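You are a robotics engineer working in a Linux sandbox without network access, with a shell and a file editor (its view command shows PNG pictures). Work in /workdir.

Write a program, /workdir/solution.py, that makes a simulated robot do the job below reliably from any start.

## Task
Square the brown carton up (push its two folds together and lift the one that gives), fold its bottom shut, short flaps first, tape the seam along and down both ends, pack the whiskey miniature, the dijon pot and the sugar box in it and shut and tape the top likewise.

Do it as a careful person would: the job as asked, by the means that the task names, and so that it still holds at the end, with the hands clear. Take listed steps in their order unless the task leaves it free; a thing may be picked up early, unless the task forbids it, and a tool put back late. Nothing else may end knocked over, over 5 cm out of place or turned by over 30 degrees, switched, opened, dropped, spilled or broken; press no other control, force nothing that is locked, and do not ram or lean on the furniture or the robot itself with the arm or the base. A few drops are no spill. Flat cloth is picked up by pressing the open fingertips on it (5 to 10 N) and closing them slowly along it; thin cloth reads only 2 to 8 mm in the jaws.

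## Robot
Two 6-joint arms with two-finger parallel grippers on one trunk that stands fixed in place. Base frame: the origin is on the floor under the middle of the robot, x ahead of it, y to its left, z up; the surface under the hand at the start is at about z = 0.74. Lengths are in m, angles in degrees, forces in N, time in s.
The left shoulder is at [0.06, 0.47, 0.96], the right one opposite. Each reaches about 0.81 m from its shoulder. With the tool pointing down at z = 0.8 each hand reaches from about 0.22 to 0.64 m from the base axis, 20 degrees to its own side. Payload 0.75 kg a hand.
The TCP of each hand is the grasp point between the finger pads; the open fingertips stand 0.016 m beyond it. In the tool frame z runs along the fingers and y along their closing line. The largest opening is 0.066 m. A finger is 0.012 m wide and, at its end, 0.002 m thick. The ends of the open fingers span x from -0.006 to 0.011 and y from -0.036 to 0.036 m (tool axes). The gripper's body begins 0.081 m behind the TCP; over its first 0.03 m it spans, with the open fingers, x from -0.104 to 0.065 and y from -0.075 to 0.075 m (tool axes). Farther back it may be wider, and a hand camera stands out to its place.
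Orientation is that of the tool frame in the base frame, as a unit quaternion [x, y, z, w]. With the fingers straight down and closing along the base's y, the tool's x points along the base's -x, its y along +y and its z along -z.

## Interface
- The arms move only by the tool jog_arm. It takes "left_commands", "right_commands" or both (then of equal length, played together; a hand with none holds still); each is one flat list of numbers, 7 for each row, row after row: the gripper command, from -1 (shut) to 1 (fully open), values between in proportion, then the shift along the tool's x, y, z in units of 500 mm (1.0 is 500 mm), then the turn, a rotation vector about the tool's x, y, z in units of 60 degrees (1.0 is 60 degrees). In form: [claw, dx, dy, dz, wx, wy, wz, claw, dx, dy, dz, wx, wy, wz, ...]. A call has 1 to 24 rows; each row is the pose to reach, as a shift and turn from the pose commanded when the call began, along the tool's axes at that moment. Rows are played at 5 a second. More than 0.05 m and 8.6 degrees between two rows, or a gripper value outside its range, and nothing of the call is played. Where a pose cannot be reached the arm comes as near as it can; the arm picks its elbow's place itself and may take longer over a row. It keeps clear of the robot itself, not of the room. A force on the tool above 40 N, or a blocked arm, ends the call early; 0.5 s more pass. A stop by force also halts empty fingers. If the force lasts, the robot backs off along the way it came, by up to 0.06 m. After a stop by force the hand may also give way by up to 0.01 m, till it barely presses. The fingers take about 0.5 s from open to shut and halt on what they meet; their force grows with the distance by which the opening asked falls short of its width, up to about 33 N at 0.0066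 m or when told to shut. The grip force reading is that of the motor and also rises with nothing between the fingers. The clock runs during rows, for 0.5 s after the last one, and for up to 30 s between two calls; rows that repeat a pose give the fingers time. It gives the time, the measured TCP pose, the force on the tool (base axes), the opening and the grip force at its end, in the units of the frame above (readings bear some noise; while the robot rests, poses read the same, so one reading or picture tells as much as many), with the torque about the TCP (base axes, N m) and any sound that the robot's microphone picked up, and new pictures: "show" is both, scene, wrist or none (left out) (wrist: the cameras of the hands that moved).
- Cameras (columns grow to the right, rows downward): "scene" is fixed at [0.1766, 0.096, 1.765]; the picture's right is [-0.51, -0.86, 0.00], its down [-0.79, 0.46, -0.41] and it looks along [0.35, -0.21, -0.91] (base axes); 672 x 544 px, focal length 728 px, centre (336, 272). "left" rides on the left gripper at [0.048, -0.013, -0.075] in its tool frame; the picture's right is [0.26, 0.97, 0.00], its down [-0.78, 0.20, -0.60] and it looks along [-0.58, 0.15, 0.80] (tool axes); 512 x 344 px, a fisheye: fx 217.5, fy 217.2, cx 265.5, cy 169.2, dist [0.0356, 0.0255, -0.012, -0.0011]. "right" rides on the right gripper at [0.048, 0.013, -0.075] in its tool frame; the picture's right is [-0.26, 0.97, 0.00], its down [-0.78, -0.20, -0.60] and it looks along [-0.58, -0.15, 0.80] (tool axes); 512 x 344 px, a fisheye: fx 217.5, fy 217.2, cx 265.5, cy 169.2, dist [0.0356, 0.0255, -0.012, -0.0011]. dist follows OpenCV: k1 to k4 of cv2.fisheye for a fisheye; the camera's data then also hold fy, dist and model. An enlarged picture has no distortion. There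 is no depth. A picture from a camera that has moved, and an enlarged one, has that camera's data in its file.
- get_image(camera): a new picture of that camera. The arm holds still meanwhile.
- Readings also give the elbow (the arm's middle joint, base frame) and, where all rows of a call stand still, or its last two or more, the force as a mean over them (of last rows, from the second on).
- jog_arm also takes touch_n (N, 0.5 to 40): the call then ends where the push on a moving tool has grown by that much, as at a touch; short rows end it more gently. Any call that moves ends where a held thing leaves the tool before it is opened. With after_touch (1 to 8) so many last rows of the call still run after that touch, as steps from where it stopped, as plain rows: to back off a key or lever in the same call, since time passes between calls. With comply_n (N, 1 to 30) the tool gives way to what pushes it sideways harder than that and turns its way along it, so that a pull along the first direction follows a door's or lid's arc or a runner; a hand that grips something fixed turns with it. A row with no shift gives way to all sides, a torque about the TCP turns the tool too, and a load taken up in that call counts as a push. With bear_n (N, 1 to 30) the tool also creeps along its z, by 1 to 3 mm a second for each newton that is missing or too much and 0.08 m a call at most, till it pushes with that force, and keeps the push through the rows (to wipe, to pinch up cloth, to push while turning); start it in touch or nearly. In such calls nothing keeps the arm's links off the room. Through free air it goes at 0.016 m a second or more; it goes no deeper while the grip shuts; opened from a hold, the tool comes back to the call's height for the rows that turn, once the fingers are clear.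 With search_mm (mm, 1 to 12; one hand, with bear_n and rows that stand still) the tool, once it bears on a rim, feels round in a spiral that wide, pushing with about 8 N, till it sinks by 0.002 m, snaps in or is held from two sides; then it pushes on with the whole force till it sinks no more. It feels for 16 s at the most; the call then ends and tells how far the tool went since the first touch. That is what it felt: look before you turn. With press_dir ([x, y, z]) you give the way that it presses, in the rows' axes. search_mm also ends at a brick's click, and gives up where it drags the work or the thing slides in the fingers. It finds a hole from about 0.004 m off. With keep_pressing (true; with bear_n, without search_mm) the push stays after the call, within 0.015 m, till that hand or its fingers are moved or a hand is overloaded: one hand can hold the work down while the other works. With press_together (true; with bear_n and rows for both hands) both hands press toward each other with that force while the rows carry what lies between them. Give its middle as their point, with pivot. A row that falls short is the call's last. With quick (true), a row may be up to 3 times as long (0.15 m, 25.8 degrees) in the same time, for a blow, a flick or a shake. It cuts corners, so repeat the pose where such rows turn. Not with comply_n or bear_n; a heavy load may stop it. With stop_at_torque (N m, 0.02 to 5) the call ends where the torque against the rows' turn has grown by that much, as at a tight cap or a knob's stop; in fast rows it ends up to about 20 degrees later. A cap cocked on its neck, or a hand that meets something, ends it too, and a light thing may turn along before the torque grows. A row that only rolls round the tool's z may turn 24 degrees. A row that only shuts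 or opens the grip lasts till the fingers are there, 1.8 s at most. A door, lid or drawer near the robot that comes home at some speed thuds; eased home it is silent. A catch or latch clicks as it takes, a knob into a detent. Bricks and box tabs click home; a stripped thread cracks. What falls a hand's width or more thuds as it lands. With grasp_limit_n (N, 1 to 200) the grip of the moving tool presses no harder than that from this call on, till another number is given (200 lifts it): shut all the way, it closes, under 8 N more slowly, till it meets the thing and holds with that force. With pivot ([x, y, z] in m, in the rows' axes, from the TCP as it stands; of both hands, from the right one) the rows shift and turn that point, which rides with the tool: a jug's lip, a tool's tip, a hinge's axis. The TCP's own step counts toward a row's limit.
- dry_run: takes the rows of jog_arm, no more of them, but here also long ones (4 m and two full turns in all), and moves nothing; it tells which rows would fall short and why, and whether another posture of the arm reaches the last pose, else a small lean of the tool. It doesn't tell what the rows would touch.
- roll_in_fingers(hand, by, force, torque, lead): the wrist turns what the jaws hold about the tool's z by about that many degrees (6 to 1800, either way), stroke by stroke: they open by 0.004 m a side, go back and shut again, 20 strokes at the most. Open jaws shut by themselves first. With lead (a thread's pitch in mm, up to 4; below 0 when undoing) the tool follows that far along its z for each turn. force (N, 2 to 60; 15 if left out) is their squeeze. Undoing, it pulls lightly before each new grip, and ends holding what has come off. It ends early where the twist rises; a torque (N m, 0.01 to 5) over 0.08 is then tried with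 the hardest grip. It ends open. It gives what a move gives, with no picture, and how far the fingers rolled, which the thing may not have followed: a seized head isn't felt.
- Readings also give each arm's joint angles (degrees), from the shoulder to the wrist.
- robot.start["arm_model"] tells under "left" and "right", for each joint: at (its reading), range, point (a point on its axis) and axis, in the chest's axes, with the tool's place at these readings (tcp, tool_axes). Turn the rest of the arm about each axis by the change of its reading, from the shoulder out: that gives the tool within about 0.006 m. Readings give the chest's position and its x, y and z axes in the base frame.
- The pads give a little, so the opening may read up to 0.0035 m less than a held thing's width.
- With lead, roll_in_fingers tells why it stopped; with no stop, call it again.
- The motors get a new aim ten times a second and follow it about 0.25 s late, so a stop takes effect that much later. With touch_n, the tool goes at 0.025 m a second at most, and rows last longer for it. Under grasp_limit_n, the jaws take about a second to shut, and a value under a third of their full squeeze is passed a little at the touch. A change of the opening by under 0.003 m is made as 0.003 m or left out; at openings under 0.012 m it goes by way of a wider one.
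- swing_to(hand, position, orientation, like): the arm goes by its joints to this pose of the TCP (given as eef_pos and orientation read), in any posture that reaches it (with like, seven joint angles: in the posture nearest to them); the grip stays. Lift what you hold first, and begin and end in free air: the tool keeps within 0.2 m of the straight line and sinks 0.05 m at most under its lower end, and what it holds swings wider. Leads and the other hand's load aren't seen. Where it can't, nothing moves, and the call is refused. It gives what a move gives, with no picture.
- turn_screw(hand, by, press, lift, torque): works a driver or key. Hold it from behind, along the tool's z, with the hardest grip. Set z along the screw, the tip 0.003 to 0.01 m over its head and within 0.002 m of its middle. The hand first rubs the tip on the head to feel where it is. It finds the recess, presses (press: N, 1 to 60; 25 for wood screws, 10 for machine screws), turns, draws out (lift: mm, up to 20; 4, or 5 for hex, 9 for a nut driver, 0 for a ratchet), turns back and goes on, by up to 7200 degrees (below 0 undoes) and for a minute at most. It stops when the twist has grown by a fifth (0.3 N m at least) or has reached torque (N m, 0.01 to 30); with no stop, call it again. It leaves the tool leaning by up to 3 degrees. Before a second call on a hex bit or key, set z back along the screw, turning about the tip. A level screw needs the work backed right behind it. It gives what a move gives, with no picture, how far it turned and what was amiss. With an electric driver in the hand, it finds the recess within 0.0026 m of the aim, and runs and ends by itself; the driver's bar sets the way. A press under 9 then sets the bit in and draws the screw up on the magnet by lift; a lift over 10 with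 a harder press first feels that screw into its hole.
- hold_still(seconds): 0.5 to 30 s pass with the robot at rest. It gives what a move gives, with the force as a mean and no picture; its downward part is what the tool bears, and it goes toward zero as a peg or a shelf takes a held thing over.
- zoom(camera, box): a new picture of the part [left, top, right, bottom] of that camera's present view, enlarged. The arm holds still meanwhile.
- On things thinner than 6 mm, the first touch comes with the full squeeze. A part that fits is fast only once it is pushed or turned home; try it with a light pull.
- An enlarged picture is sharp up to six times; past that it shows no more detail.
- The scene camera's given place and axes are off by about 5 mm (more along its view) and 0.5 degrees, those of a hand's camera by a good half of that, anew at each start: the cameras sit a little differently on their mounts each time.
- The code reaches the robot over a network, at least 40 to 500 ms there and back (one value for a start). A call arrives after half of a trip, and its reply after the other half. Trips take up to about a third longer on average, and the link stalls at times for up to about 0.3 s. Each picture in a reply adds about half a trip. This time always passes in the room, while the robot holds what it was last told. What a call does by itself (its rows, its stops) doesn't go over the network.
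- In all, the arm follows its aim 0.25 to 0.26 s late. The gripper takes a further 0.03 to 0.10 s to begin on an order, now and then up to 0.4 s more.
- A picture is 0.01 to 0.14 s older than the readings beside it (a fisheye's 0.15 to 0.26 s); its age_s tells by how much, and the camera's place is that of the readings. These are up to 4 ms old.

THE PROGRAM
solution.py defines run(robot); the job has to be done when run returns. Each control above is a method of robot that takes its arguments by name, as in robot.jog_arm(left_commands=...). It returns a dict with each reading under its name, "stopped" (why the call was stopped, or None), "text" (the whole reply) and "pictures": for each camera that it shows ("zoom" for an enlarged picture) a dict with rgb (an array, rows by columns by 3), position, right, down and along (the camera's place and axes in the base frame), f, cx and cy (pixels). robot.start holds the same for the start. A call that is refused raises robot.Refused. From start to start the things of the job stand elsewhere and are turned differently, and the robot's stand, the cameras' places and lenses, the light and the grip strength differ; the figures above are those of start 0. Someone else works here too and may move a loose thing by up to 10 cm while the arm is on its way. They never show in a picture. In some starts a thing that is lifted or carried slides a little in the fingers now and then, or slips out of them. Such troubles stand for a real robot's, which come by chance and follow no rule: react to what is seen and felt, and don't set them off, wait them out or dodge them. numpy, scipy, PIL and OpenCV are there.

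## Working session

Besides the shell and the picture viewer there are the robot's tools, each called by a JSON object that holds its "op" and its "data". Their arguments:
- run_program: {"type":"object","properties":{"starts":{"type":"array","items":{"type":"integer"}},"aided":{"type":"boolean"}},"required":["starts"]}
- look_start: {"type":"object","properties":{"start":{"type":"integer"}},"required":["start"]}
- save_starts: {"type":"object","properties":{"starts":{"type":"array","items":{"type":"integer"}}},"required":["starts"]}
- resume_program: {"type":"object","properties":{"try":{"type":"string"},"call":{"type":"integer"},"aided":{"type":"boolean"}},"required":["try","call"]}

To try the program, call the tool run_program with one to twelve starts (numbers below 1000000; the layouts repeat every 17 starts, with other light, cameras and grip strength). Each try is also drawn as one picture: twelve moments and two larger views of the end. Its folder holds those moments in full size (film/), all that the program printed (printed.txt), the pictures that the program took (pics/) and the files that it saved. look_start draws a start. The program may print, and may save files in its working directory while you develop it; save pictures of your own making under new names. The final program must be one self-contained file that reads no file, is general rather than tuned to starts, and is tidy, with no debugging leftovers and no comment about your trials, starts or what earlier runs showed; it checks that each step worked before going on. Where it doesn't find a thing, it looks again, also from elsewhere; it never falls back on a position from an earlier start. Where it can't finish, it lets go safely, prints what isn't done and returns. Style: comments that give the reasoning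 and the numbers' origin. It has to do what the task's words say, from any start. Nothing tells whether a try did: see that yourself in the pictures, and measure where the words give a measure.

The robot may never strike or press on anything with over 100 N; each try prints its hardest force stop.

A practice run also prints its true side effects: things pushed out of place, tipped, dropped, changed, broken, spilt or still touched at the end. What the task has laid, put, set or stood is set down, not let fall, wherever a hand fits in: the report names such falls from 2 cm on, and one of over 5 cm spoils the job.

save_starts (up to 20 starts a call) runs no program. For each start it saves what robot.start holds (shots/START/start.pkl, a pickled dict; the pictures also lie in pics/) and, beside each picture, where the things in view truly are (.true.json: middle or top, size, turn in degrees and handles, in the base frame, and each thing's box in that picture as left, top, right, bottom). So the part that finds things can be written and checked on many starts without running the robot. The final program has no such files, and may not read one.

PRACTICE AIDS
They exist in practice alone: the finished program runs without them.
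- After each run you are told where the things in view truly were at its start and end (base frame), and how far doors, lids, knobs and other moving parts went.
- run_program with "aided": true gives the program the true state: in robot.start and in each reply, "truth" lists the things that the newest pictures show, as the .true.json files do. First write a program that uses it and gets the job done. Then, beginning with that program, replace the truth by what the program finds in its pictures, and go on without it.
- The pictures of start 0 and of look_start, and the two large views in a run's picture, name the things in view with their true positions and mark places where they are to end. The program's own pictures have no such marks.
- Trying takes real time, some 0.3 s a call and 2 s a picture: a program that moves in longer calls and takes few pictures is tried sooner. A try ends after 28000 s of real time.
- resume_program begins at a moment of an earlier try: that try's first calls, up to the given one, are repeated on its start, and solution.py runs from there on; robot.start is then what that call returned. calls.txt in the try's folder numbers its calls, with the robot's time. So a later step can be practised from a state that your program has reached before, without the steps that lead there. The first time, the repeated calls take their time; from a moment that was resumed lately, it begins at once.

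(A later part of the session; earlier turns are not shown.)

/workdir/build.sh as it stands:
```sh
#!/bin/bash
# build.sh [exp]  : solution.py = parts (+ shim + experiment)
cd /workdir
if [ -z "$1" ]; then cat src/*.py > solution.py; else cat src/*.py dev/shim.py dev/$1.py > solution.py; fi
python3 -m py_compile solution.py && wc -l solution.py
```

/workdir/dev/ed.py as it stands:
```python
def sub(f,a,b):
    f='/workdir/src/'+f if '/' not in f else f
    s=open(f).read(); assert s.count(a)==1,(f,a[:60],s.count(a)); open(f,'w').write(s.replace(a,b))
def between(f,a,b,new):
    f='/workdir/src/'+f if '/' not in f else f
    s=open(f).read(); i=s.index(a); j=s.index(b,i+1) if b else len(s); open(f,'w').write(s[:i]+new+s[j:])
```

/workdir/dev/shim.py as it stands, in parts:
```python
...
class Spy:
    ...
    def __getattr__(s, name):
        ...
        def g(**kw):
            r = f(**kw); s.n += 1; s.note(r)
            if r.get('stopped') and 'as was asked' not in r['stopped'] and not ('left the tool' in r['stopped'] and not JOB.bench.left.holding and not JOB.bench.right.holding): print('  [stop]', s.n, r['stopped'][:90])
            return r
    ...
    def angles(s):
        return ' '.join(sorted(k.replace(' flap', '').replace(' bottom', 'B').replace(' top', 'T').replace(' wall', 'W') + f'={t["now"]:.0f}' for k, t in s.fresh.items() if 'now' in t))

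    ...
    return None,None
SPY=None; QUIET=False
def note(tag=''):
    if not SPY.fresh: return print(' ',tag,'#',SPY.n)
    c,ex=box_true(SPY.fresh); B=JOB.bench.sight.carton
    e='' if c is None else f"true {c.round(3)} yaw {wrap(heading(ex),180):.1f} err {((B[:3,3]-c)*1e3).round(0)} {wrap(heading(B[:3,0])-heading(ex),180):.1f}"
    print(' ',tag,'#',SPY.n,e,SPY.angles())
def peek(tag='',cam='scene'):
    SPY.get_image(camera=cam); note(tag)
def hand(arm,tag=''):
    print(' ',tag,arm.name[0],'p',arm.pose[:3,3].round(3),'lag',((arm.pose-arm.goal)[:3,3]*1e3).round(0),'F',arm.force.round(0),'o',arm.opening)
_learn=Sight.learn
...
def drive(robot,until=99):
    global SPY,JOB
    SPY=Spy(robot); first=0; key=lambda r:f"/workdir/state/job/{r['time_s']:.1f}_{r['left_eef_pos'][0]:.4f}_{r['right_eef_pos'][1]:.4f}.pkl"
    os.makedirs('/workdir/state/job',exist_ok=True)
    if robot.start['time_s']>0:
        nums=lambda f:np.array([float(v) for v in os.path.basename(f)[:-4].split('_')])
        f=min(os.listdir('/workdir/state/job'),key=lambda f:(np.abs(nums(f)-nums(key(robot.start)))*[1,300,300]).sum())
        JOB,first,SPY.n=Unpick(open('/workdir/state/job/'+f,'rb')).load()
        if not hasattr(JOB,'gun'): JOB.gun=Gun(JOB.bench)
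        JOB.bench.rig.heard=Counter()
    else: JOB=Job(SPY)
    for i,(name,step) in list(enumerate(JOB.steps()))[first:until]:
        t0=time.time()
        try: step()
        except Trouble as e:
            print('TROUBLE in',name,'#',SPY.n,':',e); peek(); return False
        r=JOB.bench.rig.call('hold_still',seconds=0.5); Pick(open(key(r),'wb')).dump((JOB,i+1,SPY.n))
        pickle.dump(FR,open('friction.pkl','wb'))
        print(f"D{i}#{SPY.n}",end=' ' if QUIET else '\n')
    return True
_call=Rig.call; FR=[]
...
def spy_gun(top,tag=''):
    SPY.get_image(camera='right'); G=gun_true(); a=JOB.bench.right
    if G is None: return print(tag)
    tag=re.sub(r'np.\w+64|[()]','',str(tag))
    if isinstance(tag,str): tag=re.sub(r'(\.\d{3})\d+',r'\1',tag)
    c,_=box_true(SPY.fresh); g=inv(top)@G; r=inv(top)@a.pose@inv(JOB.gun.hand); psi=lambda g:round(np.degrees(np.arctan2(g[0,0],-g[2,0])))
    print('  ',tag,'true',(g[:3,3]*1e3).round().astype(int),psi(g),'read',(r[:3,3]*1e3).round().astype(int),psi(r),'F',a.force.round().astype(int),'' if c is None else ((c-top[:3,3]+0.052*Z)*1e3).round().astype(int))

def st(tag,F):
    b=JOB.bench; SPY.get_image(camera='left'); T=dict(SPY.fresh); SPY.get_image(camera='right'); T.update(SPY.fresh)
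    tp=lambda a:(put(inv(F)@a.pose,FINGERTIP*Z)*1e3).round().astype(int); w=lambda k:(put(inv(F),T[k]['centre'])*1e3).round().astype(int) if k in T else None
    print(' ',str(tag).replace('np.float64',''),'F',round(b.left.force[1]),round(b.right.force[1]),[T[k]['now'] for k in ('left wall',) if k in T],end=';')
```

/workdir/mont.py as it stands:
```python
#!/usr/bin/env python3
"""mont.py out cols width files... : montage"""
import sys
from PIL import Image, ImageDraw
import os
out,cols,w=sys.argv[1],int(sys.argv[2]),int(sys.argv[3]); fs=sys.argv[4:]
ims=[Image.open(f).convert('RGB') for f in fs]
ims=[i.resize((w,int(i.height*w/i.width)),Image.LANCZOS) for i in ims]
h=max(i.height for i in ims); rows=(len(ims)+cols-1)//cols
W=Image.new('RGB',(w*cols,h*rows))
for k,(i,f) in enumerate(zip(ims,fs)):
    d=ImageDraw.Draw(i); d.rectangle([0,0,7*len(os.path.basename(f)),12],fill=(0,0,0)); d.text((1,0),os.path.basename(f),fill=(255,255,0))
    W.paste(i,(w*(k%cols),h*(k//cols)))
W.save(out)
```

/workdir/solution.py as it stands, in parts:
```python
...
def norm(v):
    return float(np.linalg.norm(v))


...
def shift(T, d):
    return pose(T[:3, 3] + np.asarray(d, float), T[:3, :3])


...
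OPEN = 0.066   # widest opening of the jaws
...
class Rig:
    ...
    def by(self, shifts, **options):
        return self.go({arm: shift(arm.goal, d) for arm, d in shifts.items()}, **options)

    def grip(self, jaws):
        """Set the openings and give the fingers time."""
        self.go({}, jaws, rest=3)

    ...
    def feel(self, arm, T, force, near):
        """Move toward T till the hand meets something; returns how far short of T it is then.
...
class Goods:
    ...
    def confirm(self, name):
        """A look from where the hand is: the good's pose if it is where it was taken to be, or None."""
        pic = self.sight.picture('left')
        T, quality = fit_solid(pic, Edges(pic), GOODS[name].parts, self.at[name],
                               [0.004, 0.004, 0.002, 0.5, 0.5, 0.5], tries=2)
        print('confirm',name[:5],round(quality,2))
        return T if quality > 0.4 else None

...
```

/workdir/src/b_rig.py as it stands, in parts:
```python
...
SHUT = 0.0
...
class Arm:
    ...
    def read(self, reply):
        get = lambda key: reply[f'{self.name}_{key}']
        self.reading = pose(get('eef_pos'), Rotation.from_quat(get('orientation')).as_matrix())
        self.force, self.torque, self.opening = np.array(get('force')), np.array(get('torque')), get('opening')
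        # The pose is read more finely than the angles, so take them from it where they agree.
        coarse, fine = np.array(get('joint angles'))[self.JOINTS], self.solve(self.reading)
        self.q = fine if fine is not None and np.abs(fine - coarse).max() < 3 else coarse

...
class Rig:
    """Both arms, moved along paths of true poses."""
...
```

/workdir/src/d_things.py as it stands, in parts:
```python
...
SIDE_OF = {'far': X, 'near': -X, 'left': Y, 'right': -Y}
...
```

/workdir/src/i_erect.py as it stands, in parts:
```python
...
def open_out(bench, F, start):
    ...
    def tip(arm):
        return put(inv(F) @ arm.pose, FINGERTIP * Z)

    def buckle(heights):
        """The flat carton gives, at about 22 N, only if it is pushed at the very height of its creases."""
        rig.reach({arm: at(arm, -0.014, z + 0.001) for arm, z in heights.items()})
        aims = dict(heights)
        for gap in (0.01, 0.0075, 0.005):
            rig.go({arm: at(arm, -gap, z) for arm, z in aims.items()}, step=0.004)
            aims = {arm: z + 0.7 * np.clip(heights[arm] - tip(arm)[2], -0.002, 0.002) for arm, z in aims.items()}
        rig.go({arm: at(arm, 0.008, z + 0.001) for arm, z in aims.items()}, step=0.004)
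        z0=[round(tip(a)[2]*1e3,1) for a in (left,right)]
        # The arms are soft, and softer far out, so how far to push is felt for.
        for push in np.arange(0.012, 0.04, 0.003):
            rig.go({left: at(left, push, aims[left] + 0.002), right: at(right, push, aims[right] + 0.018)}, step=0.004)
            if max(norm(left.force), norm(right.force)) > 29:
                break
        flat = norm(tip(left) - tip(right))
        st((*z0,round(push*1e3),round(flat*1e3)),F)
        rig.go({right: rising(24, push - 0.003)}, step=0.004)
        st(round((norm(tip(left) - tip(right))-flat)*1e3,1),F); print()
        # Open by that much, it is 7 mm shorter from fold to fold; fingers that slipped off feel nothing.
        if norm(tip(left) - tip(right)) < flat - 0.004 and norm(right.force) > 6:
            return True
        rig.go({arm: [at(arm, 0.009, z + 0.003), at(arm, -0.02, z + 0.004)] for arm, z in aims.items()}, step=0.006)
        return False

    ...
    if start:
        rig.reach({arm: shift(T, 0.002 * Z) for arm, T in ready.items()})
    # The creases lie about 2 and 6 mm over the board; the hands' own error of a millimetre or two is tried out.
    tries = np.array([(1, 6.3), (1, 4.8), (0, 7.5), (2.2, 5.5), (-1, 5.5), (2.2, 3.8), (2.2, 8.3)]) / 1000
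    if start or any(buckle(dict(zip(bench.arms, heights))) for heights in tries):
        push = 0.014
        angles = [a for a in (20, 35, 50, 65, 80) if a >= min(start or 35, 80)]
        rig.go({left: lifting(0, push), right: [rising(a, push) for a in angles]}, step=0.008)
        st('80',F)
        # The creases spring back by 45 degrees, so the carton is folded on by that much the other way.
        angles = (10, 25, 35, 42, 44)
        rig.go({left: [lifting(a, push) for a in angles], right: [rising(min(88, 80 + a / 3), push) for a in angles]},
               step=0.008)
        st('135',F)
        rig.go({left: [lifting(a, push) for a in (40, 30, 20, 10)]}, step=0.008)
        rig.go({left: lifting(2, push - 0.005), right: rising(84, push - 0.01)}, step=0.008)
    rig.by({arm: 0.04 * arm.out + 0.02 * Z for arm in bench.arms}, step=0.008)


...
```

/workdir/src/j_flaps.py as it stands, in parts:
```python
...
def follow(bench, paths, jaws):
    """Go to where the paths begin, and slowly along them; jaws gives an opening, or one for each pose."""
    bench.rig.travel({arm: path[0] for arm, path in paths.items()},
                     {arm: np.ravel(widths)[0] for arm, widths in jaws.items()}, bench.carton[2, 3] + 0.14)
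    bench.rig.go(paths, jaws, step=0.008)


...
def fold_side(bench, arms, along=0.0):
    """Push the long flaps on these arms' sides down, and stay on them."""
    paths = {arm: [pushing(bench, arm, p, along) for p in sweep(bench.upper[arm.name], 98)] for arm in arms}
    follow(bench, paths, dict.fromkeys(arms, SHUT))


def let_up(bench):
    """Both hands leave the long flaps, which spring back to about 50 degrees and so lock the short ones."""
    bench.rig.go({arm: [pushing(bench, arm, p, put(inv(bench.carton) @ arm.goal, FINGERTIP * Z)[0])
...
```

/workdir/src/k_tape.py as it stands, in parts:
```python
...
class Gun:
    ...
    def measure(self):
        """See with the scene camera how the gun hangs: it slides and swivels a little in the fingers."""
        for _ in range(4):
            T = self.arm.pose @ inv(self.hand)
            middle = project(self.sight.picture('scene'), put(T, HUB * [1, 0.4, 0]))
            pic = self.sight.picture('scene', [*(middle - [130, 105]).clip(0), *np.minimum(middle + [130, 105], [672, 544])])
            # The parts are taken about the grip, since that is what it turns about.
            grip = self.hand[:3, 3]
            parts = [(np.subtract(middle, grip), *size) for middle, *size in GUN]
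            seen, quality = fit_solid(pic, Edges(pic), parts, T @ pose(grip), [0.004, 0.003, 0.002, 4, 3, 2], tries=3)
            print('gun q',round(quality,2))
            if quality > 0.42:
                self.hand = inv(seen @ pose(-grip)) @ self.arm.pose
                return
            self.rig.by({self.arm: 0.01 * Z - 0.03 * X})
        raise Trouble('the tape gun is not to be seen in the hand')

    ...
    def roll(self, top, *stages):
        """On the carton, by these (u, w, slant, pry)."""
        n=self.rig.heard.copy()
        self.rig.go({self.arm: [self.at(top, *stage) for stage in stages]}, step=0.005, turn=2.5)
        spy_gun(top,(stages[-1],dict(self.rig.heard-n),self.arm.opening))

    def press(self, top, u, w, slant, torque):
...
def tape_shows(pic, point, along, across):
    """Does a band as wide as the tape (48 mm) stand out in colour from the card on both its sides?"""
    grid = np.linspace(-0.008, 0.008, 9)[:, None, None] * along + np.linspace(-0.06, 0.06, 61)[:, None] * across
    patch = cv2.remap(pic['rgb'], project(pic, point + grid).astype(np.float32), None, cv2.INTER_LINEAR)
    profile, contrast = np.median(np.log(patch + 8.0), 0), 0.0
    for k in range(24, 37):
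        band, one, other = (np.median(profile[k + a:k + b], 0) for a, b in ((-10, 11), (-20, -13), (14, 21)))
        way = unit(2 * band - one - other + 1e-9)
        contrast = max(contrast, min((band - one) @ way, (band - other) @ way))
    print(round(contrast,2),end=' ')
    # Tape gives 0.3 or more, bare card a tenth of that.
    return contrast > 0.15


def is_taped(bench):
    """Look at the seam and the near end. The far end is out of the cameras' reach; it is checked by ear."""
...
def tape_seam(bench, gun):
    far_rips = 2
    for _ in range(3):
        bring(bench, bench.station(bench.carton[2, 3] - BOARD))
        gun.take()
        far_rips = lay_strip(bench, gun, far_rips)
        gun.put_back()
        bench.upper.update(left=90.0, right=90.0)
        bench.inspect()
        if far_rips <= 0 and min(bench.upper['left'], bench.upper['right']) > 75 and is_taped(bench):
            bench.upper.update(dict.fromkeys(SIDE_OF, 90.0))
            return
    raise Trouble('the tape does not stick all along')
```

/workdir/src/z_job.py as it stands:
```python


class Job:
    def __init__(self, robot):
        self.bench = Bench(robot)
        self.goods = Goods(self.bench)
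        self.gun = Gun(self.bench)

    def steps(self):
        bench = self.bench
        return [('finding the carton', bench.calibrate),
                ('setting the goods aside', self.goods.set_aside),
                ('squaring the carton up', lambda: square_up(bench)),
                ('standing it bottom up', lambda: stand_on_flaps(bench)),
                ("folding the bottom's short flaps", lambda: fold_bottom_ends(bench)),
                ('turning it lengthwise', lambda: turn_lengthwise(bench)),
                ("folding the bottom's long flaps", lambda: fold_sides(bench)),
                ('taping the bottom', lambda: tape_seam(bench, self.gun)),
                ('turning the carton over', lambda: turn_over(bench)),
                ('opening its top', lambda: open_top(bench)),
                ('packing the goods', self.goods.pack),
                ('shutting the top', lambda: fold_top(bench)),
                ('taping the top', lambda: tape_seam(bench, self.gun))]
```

{"op": "resume_program", "data": {"try": "096_start19", "call": 863, "aided": true}}

```text
start 19: the program ran to its end; ended at 1929 s after 312 calls; force stops 0; side effects: none; picture: runs/097_start19/film.png
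truly, at the start (base frame, m): brown carton middle [0.321, -0.087, 0.754], turned -90.0 degrees; whiskey miniature middle [0.225, 0.2, 0.792], turned -15.0 degrees; brown carton inside top [0.277, -0.087, 0.825], turned -90.0 degrees; dijon pot middle [0.394, 0.209, 0.785], turned -51.0 degrees; sugar box middle [0.505, 0.086, 0.791], turned -151.0 degrees; brown carton left wall middle [0.321, -0.057, 0.76], turned to 2.0 degrees (shut 90.0, open 0.0); brown carton left top flap middle [0.404, -0.056, 0.76], turned to 0.0 degrees (shut 90.0, open 0.0); brown carton front top flap middle [0.408, -0.087, 0.754], turned to 0.0 degrees (shut 90.0, open 0.0); grey packing board middle [0.347, -0.157, 0.746], turned -90.0 degrees; brown carton left bottom flap middle [0.239, -0.057, 0.76], turned to 0.0 degrees (shut 90.0, open 0.0); brown carton back wall middle [0.322, -0.227, 0.763], turned to 178.0 degrees (shut 90.0, open 0.0); brown carton front bottom flap middle [0.235, -0.087, 0.754], turned to 0.0 degrees (shut 90.0, open 0.0); brown carton back top flap middle [0.408, -0.226, 0.763], turned to 0.0 degrees (shut 90.0, open 0.0); brown carton back bottom flap middle [0.236, -0.227, 0.763], turned to 0.0 degrees (shut 90.0, open 0.0); carton leaflet middle [0.671, -0.151, 0.873], turned -88.0 degrees; red tape gun middle [0.347, -0.472, 0.781], turned 0.0 degrees
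truly, at the end (base frame, m): brown carton middle [0.379, -0.123, 0.804], turned -174.0 degrees; brown carton back top flap middle [0.364, -0.016, 0.855], turned to 90.2 degrees (shut 90.0, open 0.0); brown carton front top flap middle [0.375, -0.087, 0.855], turned to 90.0 degrees (shut 90.0, open 0.0); brown carton right top flap middle [0.304, -0.058, 0.851], turned to 89.9 degrees (shut 90.0, open 0.0); brown carton left top flap middle [0.435, -0.045, 0.851], turned to 89.9 degrees (shut 90.0, open 0.0); brown carton back wall middle [0.36, 0.02, 0.804], turned to 91.3 degrees (shut 90.0, open 0.0); brown carton right wall middle [0.268, -0.063, 0.804], turned to 88.7 degrees (shut 90.0, open 0.0); brown carton left wall middle [0.471, -0.04, 0.804], turned to 88.7 degrees (shut 90.0, open 0.0); grey packing board middle [0.347, -0.158, 0.746], turned -90.0 degrees; carton leaflet middle [0.671, -0.151, 0.873], turned -88.0 degrees; red tape gun middle [0.36, -0.467, 0.781], turned 0.0 degrees
truly, parts that move: brown carton left wall turns from 90 (shut) to 0 (open) degrees: 2 at the start, 2 to 88.7 on the way, 88.7 at the end; brown carton left top flap turns from 90 (shut) to 0 (open) degrees: 0 at the start, -1 to 159.4 on the way, 89.9 at the end; brown carton front top flap turns from 90 (shut) to 0 (open) degrees: 0 at the start, -109.6 to 90.3 on the way, 90 at the end; brown carton left bottom flap turns from 90 (shut) to 0 (open) degrees: 0 at the start, 0 to 89.9 on the way, 89.7 at the end; brown carton back wall turns from 90 (shut) to 0 (open) degrees: 178 at the start, 91.3 to 178 on the way, 91.3 at the end; brown carton front bottom flap turns from 90 (shut) to 0 (open) degrees: 0 at the start, 0 to 90.2 on the way, 90 at the end; brown carton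 back top flap turns from 90 (shut) to 0 (open) degrees: 0 at the start, -110.1 to 90.4 on the way, 90.2 at the end; brown carton back bottom flap turns from 90 (shut) to 0 (open) degrees: 0 at the start, 0 to 90.1 on the way, 90 at the end
  inspect l0.74 r0.77 s0.77 skew -1 [0, -48, -57, -54] # 885 true [ 0.372 -0.048  0.804] yaw 4.2 err [1. 1. 3.] 0.5 backB=90 backT=-56 backW=91 frontB=90 frontT=-55 leftB=90 leftT=-1 leftW=89 rightB=90 rightT=-47 rightW=89
  inspect r0.60 s0.62 skew 1 [42, 114, -54, -54] # 899 true [ 0.361 -0.05   0.804] yaw 3.6 err [4. 1. 2.] 0.5 backB=90 backT=-56 backW=91 frontB=90 frontT=-55 leftB=90 leftT=41 leftW=89 rightB=90 rightT=110 rightW=89
  inspect r0.74 s0.64 skew -2 [90, 111, -54, -54] # 917 true [ 0.36  -0.052  0.804] yaw 3.1 err [1. 1. 2.] 0.4 backB=90 backT=-55 backW=91 frontB=90 frontT=-55 leftB=90 leftT=86 leftW=89 rightB=90 rightT=110 rightW=89
  inspect l0.78 r0.84 s0.85 skew -1 [88, 88, 30, 45] # 941 true [ 0.361 -0.05   0.804] yaw 4.8 err [2. 1. 1.] -0.7 backT=32 backW=91 frontB=90 frontT=46 leftB=90 leftT=88 rightT=86 rightW=89
  inspect l0.75 r0.84 s0.84 skew -1 [88, 88, 36, 45] # 955 true [ 0.361 -0.05   0.804] yaw 4.8 err [ 2.  2. -1.] -0.7 backT=36 backW=91 frontB=90 frontT=46 leftB=90 leftT=88 rightT=87 rightW=89
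D11#956
gun q 0.53
  inspect l0.73 r0.70 s0.52 skew -1 [88, 88, 87, 69] # 1034 true [ 0.365 -0.052  0.804] yaw 4.2 err [2. 1. 1.] -0.0 backT=90 backW=91 frontT=90 leftT=90 leftW=89 rightT=90 rightW=89
gun q 0.53
  inspect l0.70 r0.68 s0.64 skew -1 [88, 88, 87, 69] # 1109 true [ 0.367 -0.052  0.804] yaw 5.4 err [2. 1. 1.] 0.1 backT=90 backW=91 frontT=90 leftT=90 leftW=89 rightT=90 rightW=89
gun q 0.53
  inspect l0.65 r0.67 s0.52 skew 0 [88, 88, 87, 69] # 1174 true [ 0.37  -0.052  0.804] yaw 6.5 err [2. 1. 1.] 0.2 backT=90 backW=91 frontT=90 leftT=90 leftW=89 rightT=90 rightW=89
TROUBLE in taping the top # 1174 : the tape does not stick all along
   # 1175 true [ 0.37  -0.052  0.804] yaw 6.5 err [2. 1. 1.] 0.2 backT=90 backW=91 frontT=90 leftT=90 leftW=89 rightT=90 rightW=89
```

View /workdir/runs/097_start19/film.png

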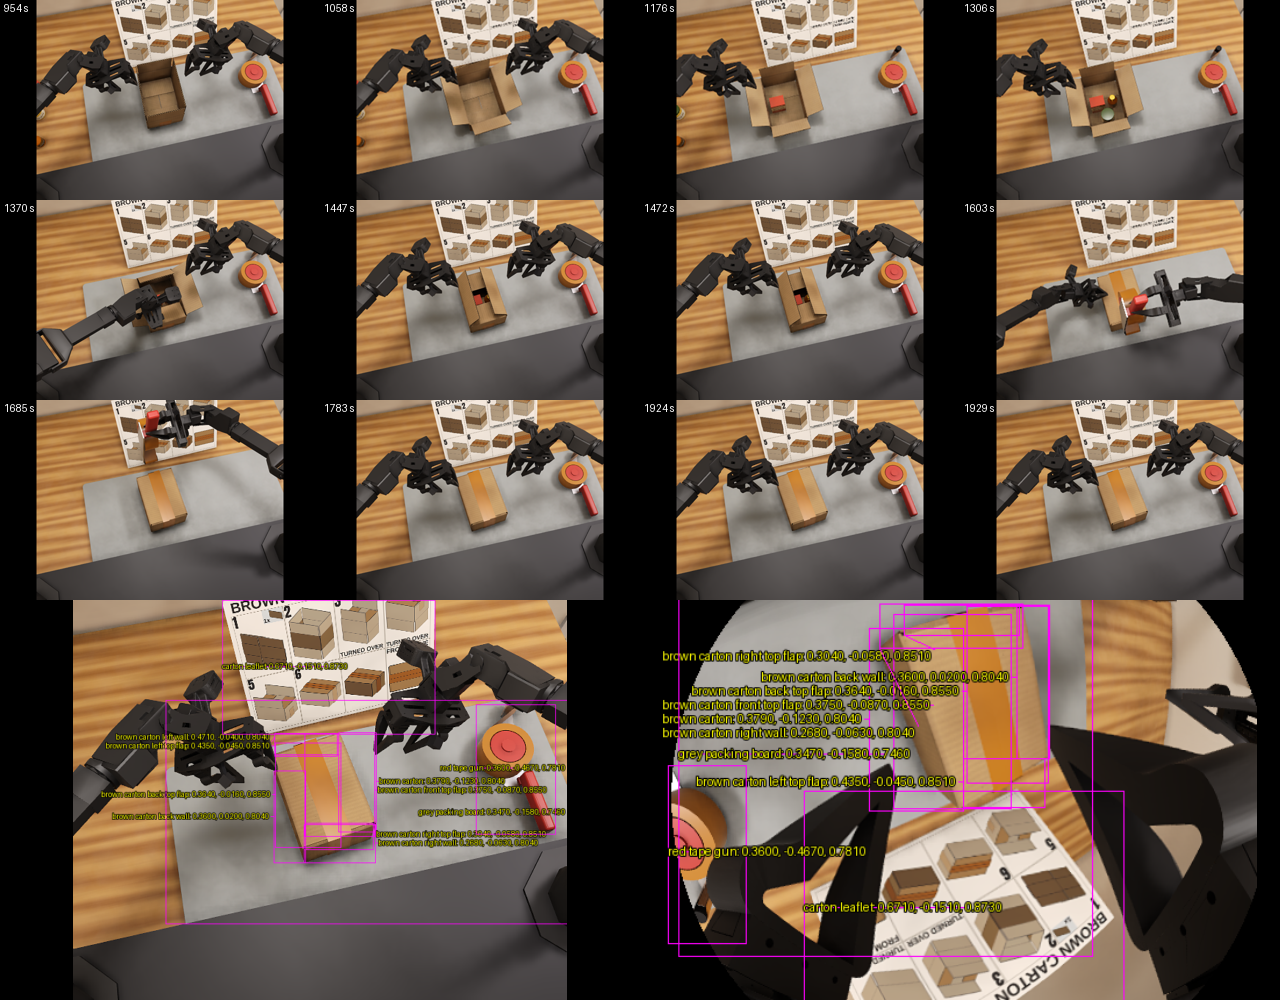

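```bash
cd /workdir && ls runs/097_start19/pics | tr '\n' ' '
```

```text
1006_left.json 1006_left.png 1007_right.json 1007_right.png 1008_scene.json 1008_scene.png 1020_left.json 1020_left.png 1021_right.json 1021_right.png 1022_scene.json 1022_scene.png 1030_right.json 1030_right.png 1050_scene.json 1050_scene.png 1051_zoom.json 1051_zoom.png 1100_left.json 1100_left.png 1101_right.json 1101_right.png 1102_scene.json 1102_scene.png 1109_right.json 1109_right.png 1131_scene.json 1131_scene.png 1132_zoom.json 1132_zoom.png 1176_left.json 1176_left.png 1177_right.json 1177_right.png 1178_scene.json 1178_scene.png 1184_right.json 1184_right.png 1203_scene.json 1203_scene.png 1204_zoom.json 1204_zoom.png 1241_left.json 1241_left.png 1242_right.json 1242_right.png 1243_scene.json 1243_scene.png 1244_scene.json 1244_scene.png 950_left.json 950_left.png 951_right.json 951_right.png 952_scene.json 952_scene.png 965_right.json 965_right.png 966_scene.json 966_scene.png 983_right.json 983_right.png 984_scene.json 984_scene.png 
```

```bash
cd /workdir && cat > /tmp/e.py <<'EOF'
exec(open('dev/ed.py').read())
sub('src/j_flaps.py',"""    follow(bench, paths, dict.fromkeys(arms, SHUT))


def let_up""","""    follow(bench, paths, dict.fromkeys(arms, SHUT))
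    bench.rig.bear({arm: path[-1] for arm, path in paths.items()}, 0.015)


def let_up""")
sub('src/k_tape.py',"""        if far_rips <= 0 and min(bench.upper['left'], bench.upper['right']) > 75 and is_taped(bench):
            bench.upper.update(dict.fromkeys(SIDE_OF, 90.0))
            return
""","""        # A flap that the tape does not hold stands at about 45 degrees.
        if min(bench.upper['left'], bench.upper['right']) > 60:
            bench.upper.update(dict.fromkeys(SIDE_OF, 90.0))
            if far_rips <= 0 and is_taped(bench):
                return
""")
EOF
python3 /tmp/e.py; cat > dev/exp.py <<'EOF'
spy_gun=lambda *a:None
_bear=Rig.bear
def bear(s,goals,*a,**k):
    peek('before'); [hand(a_) for a_ in goals]
    _bear(s,goals,*a,**k)
    peek('after'); [hand(a_) for a_ in goals]
Rig.bear=bear
def run(robot): drive(robot,13)
EOF
./build.sh exp; python3 mont.py v/a.png 3 520 runs/097_start19/pics/{1006_left,1007_right,1008_scene,1100_left,1101_right,1109_right}.png
```

```text
2198 solution.py
```

{"op": "resume_program", "data": {"try": "096_start19", "call": 863, "aided": true}}

```text
start 19: the program ran to its end; ended at 1624 s after 172 calls; force stops 0; side effects: none; picture: runs/098_start19/film.png
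truly, at the start (base frame, m): brown carton middle [0.321, -0.087, 0.754], turned -90.0 degrees; whiskey miniature middle [0.225, 0.2, 0.792], turned -15.0 degrees; brown carton inside top [0.277, -0.087, 0.825], turned -90.0 degrees; dijon pot middle [0.394, 0.209, 0.785], turned -51.0 degrees; sugar box middle [0.505, 0.086, 0.791], turned -151.0 degrees; brown carton left wall middle [0.321, -0.057, 0.76], turned to 2.0 degrees (shut 90.0, open 0.0); brown carton left top flap middle [0.404, -0.056, 0.76], turned to 0.0 degrees (shut 90.0, open 0.0); brown carton front top flap middle [0.408, -0.087, 0.754], turned to 0.0 degrees (shut 90.0, open 0.0); grey packing board middle [0.347, -0.157, 0.746], turned -90.0 degrees; brown carton left bottom flap middle [0.239, -0.057, 0.76], turned to 0.0 degrees (shut 90.0, open 0.0); brown carton back wall middle [0.322, -0.227, 0.763], turned to 178.0 degrees (shut 90.0, open 0.0); brown carton front bottom flap middle [0.235, -0.087, 0.754], turned to 0.0 degrees (shut 90.0, open 0.0); brown carton back top flap middle [0.408, -0.226, 0.763], turned to 0.0 degrees (shut 90.0, open 0.0); brown carton back bottom flap middle [0.236, -0.227, 0.763], turned to 0.0 degrees (shut 90.0, open 0.0); carton leaflet middle [0.671, -0.151, 0.873], turned -88.0 degrees; red tape gun middle [0.347, -0.472, 0.781], turned 0.0 degrees
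truly, at the end (base frame, m): brown carton middle [0.371, -0.124, 0.804], turned -176.0 degrees; brown carton right top flap middle [0.299, -0.056, 0.851], turned to 89.9 degrees (shut 90.0, open 0.0); brown carton back top flap middle [0.361, -0.016, 0.855], turned to 90.2 degrees (shut 90.0, open 0.0); brown carton front top flap middle [0.369, -0.088, 0.855], turned to 90.2 degrees (shut 90.0, open 0.0); brown carton right wall middle [0.263, -0.059, 0.804], turned to 88.7 degrees (shut 90.0, open 0.0); brown carton left top flap middle [0.431, -0.048, 0.851], turned to 89.9 degrees (shut 90.0, open 0.0); brown carton back wall middle [0.358, 0.02, 0.804], turned to 91.3 degrees (shut 90.0, open 0.0); brown carton left wall middle [0.466, -0.045, 0.804], turned to 88.7 degrees (shut 90.0, open 0.0); grey packing board middle [0.347, -0.157, 0.746], turned -90.0 degrees; carton leaflet middle [0.671, -0.151, 0.873], turned -88.0 degrees
truly, parts that move: brown carton left wall turns from 90 (shut) to 0 (open) degrees: 2 at the start, 2 to 88.7 on the way, 88.7 at the end; brown carton left top flap turns from 90 (shut) to 0 (open) degrees: 0 at the start, -0.9 to 158.5 on the way, 89.9 at the end; brown carton front top flap turns from 90 (shut) to 0 (open) degrees: 0 at the start, -55.1 to 90.6 on the way, 90.2 at the end; brown carton left bottom flap turns from 90 (shut) to 0 (open) degrees: 0 at the start, 0 to 89.8 on the way, 89.7 at the end; brown carton back wall turns from 90 (shut) to 0 (open) degrees: 178 at the start, 91.3 to 178 on the way, 91.3 at the end; brown carton front bottom flap turns from 90 (shut) to 0 (open) degrees: 0 at the start, 0 to 90.1 on the way, 90 at the end; brown carton back top flap turns from 90 (shut) to 0 (open) degrees: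 0 at the start, -55.5 to 90.5 on the way, 90.2 at the end; brown carton back bottom flap turns from 90 (shut) to 0 (open) degrees: 0 at the start, 0 to 90.1 on the way, 90 at the end
yaw 3.7 err [2. 1. 2.] 0.7 backB=90 backT=-56 backW=91 frontB=90 frontT=-55 leftB=90 leftT=-1 leftW=89 rightB=90 rightT=-47 rightW=89
  inspect r0.59 s0.66 skew 1 [39, 114, -57, -54] # 897 true [ 0.364 -0.051  0.804] yaw 2.8 err [3. 2. 1.] 0.6 backB=90 backT=-56 backW=91 frontB=90 frontT=-55 leftB=90 leftT=41 leftW=89 rightB=90 rightT=110 rightW=89
  before # 905 true [ 0.364 -0.051  0.804] yaw 2.8 err [3. 2. 1.] 0.6 backB=90 backT=-55 backW=91 frontB=90 frontT=-55 leftB=90 leftT=86 leftW=89 rightB=90 rightT=110 rightW=89
   r p [ 0.448 -0.049  0.875] lag [-0.  1.  4.] F [ 3. -0.  6.] o 0.0655
  after # 908 true [ 0.364 -0.051  0.804] yaw 2.8 err [3. 2. 1.] 0.6 backB=90 backT=-55 backW=91 frontB=90 frontT=-55 leftB=90 leftT=115 leftW=89 rightB=90 rightT=110 rightW=89
   r p [ 0.443 -0.049  0.845] lag [-2.  3.  3.] F [2. 3. 6.] o 0.0655
  inspect r0.73 s0.62 skew -1 [90, 102, -57, -54] # 918 true [ 0.363 -0.053  0.804] yaw 2.2 err [1. 2. 2.] 0.6 backB=90 backT=-55 backW=91 frontB=90 frontT=-55 leftB=90 leftT=88 leftW=89 rightB=90 rightT=103 rightW=89
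  before # 924 true [ 0.364 -0.052  0.804] yaw 3.4 err [1. 1. 2.] -0.5 backB=90 backT=-55 backW=91 frontB=90 frontT=90 leftB=90 leftT=90 leftW=89 rightB=90 rightT=98 rightW=89
   r p [ 0.407 -0.077  0.869] lag [1. 2. 8.] F [ -8. -10.  10.] o 0.0
  after # 929 true [ 0.364 -0.052  0.804] yaw 3.7 err [1. 0. 2.] -0.8 backB=90 backT=-55 backW=91 frontB=90 frontT=91 leftB=90 leftT=95 leftW=89 rightB=90 rightT=97 rightW=89
   r p [ 0.407 -0.077  0.868] lag [ 4.  7. 21.] F [ 2.  1. 20.] o 0.0
  before # 939 true [ 0.364 -0.051  0.804] yaw 3.4 err [ 0. -0.  2.] -0.5 backB=90 backT=88 backW=91 frontB=90 frontT=91 leftB=90 leftT=96 leftW=89 rightB=90 rightT=92 rightW=89
   l p [ 0.366 -0.023  0.87 ] lag [ 3. -2.  9.] F [-7.  9.  5.] o 0.0
  after # 944 true [ 0.364 -0.052  0.804] yaw 3.1 err [0. 0. 2.] -0.2 backB=90 backT=90 backW=91 frontB=90 frontT=91 leftB=90 leftT=95 leftW=89 rightB=90 rightT=92 rightW=89
   l p [ 0.365 -0.023  0.867] lag [ 9. -6. 19.] F [ 11. -11.  13.] o 0.0
  inspect l0.75 r0.88 s0.85 skew -1 [88, 88, 42, 45] # 951 true [ 0.364 -0.052  0.804] yaw 4.4 err [2. 2. 0.] -0.7 backT=42 backW=91 frontB=90 frontT=46 leftB=90 leftT=88 rightT=87 rightW=89
D11#952
gun q 0.54
  inspect l0.68 r0.72 s0.51 skew -1 [88, 88, 87, 69] # 1027 true [ 0.365 -0.052  0.804] yaw 3.9 err [2. 2. 1.] 0.2 backT=90 backW=91 frontT=90 leftT=90 leftW=89 rightT=90 rightW=89
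0.8 0.92 1.0 1.01 1.01 0.99 0.97 0.96 0.28 0.19 D12#1035
```

View /workdir/v/a.png

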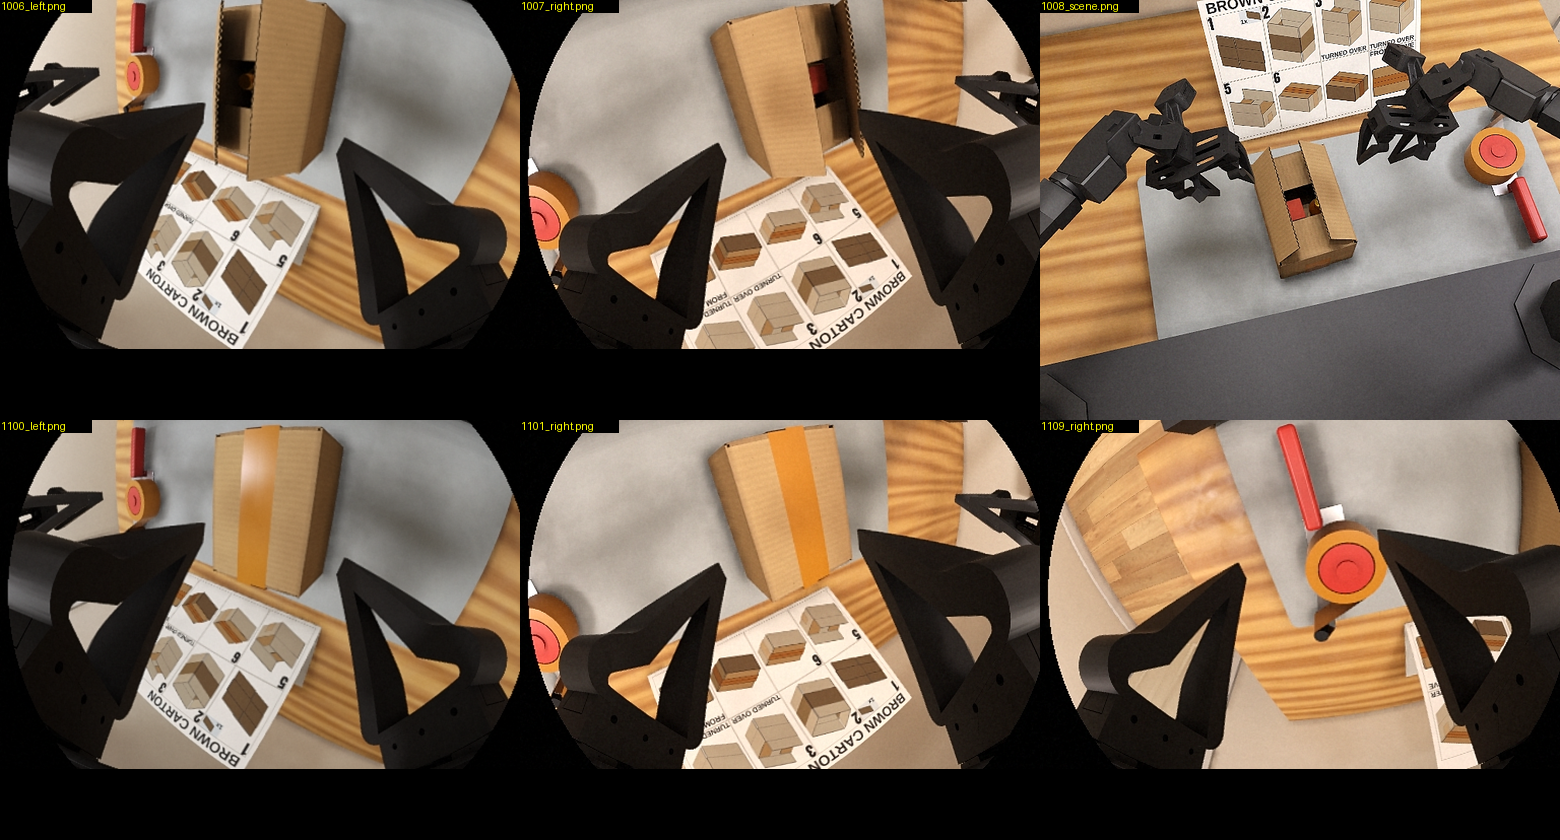

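```bash
cd /workdir
cat >> src/z_job.py <<'EOF'

    def let_go(self):
        """Set down what the hands hold and take them clear, as far as that can be done."""
        bench, rig = self.bench, self.bench.rig

        def set_down():
            for arm in bench.arms:
                if arm.holding:
                    rig.feel(arm, shift(arm.goal, -0.25 * Z), 5, 0.0)
                    arm.holding = None

        def back_off():
            rig.grip({arm: min(OPEN, arm.opening + 0.012) for arm in bench.arms})
            rig.by({arm: -0.06 * arm.goal[:3, 2] for arm in bench.arms}, step=0.01)

        for tidy in [self.gun.put_back] * bool(bench.right.holding) + [set_down, back_off, bench.rest]:
            try:
                tidy()
            except (Trouble, rig.robot.Refused) as why:
                print(f'While letting go: {why}')


def run(robot):
    job = Job(robot)
    steps = job.steps()
    for i, (name, step) in enumerate(steps):
        try:
            step()
        except (Trouble, robot.Refused) as why:
            print(f'Stopped: {why}. Not done: ' + '; '.join(name for name, _ in steps[i:]) + '.')
            return job.let_go()
    print('The carton is packed and taped at both ends.')
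EOF
python3 - <<'EOF'
exec(open('/workdir/dev/ed.py').read())
sub('z_job.py',"""                ('taping the top', lambda: tape_seam(bench, self.gun))]""","""                ('taping the top', lambda: tape_seam(bench, self.gun)),
                ('taking the hands clear', bench.rest)]""")
# debugging prints go to the shim
sub('i_erect.py',"""        z0=[round(tip(a)[2]*1e3,1) for a in (left,right)]
""","")
sub('i_erect.py',"""        st((*z0,round(push*1e3),round(flat*1e3)),F)
""","")
sub('i_erect.py',"""        st(round((norm(tip(left) - tip(right))-flat)*1e3,1),F); print()
""","""        dbg('buckle',round(push*1e3),round((norm(tip(left) - tip(right))-flat)*1e3,1),round(norm(right.force)))
""")
sub('i_erect.py',"""        st('80',F)
""","")
sub('i_erect.py',"""        st('135',F)
""","")
sub('k_tape.py',"""            print('gun q',round(quality,2))""","""            dbg('gun',round(quality,2))""")
sub('k_tape.py',"""        n=self.rig.heard.copy()
""","")
sub('k_tape.py',"""        spy_gun(top,(stages[-1],dict(self.rig.heard-n),self.arm.opening))
""","")
sub('k_tape.py',"""    print(round(contrast,2),end=' ')
""","""    dbg('t',round(contrast,2))
""")
sub('h_goods.py',"""        print('confirm',name[:5],round(quality,2))
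""","""        dbg('confirm',name[:5],round(quality,2))
""")
s=open('/workdir/dev/shim.py').read()
s=s.replace("SPY=None; QUIET=False","""SPY=None; QUIET=False
LOGF=None
def log(*a,end='\\n'):
    global LOGF
    LOGF=LOGF or open('log.txt','w',buffering=1)
    print(*a,file=LOGF,end=end)
def dbg(*a): log(' ',*a,'#',SPY.n)""")
s=s.replace("if not SPY.fresh: return print(' ',tag,'#',SPY.n)","if not SPY.fresh: return log(' ',tag,'#',SPY.n)")
s=s.replace("    print(' ',tag,'#',SPY.n,e,SPY.angles())","    log(' ',tag,'#',SPY.n,e,SPY.angles())")
s=s.replace("    print(' ',tag,arm.name[0],'p'","    log(' ',tag,arm.name[0],'p'")
s=s.replace("    print('  ',tag,'true',(g","    log('  ',tag,'true',(g")
s=s.replace("""        print(f"D{i}#{SPY.n}",end=' ' if QUIET else '\\n')""","""        print(f"D{i}#{SPY.n}",end=' '); log(f"D{i}#{SPY.n} t={r['time_s']:.0f}",dict(JOB.bench.rig.heard))""")
s=s.replace("print('TROUBLE in',name,'#',SPY.n,':',e); peek(); return False","print('TROUBLE in',name,'#',SPY.n,':',e); log('TROUBLE',e,traceback.format_exc()[-900:]); peek(); return False")
s=s.replace("print('  [stop]', s.n, r['stopped'][:90])","print('[stop]', s.n, end=' '); log('  [stop]', s.n, r['stopped'][:120])")
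open('/workdir/dev/shim.py','w').write(s)
open('/workdir/build.sh','w').write('''#!/bin/bash
# build.sh [exp]  : solution.py = parts (+ shim + experiment)
cd /workdir
if [ -z "$1" ]; then cat src/*.py | grep -v '^ *dbg(' > solution.py; else cat src/*.py dev/shim.py dev/$1.py > solution.py; fi
python3 -m py_compile solution.py && wc -l solution.py
''')
EOF
grep -n "stop\]" dev/shim.py | cut -c1-50; ./build.sh go
```

```text
18:            if r.get('stopped') and 'as was ask
2225 solution.py
```

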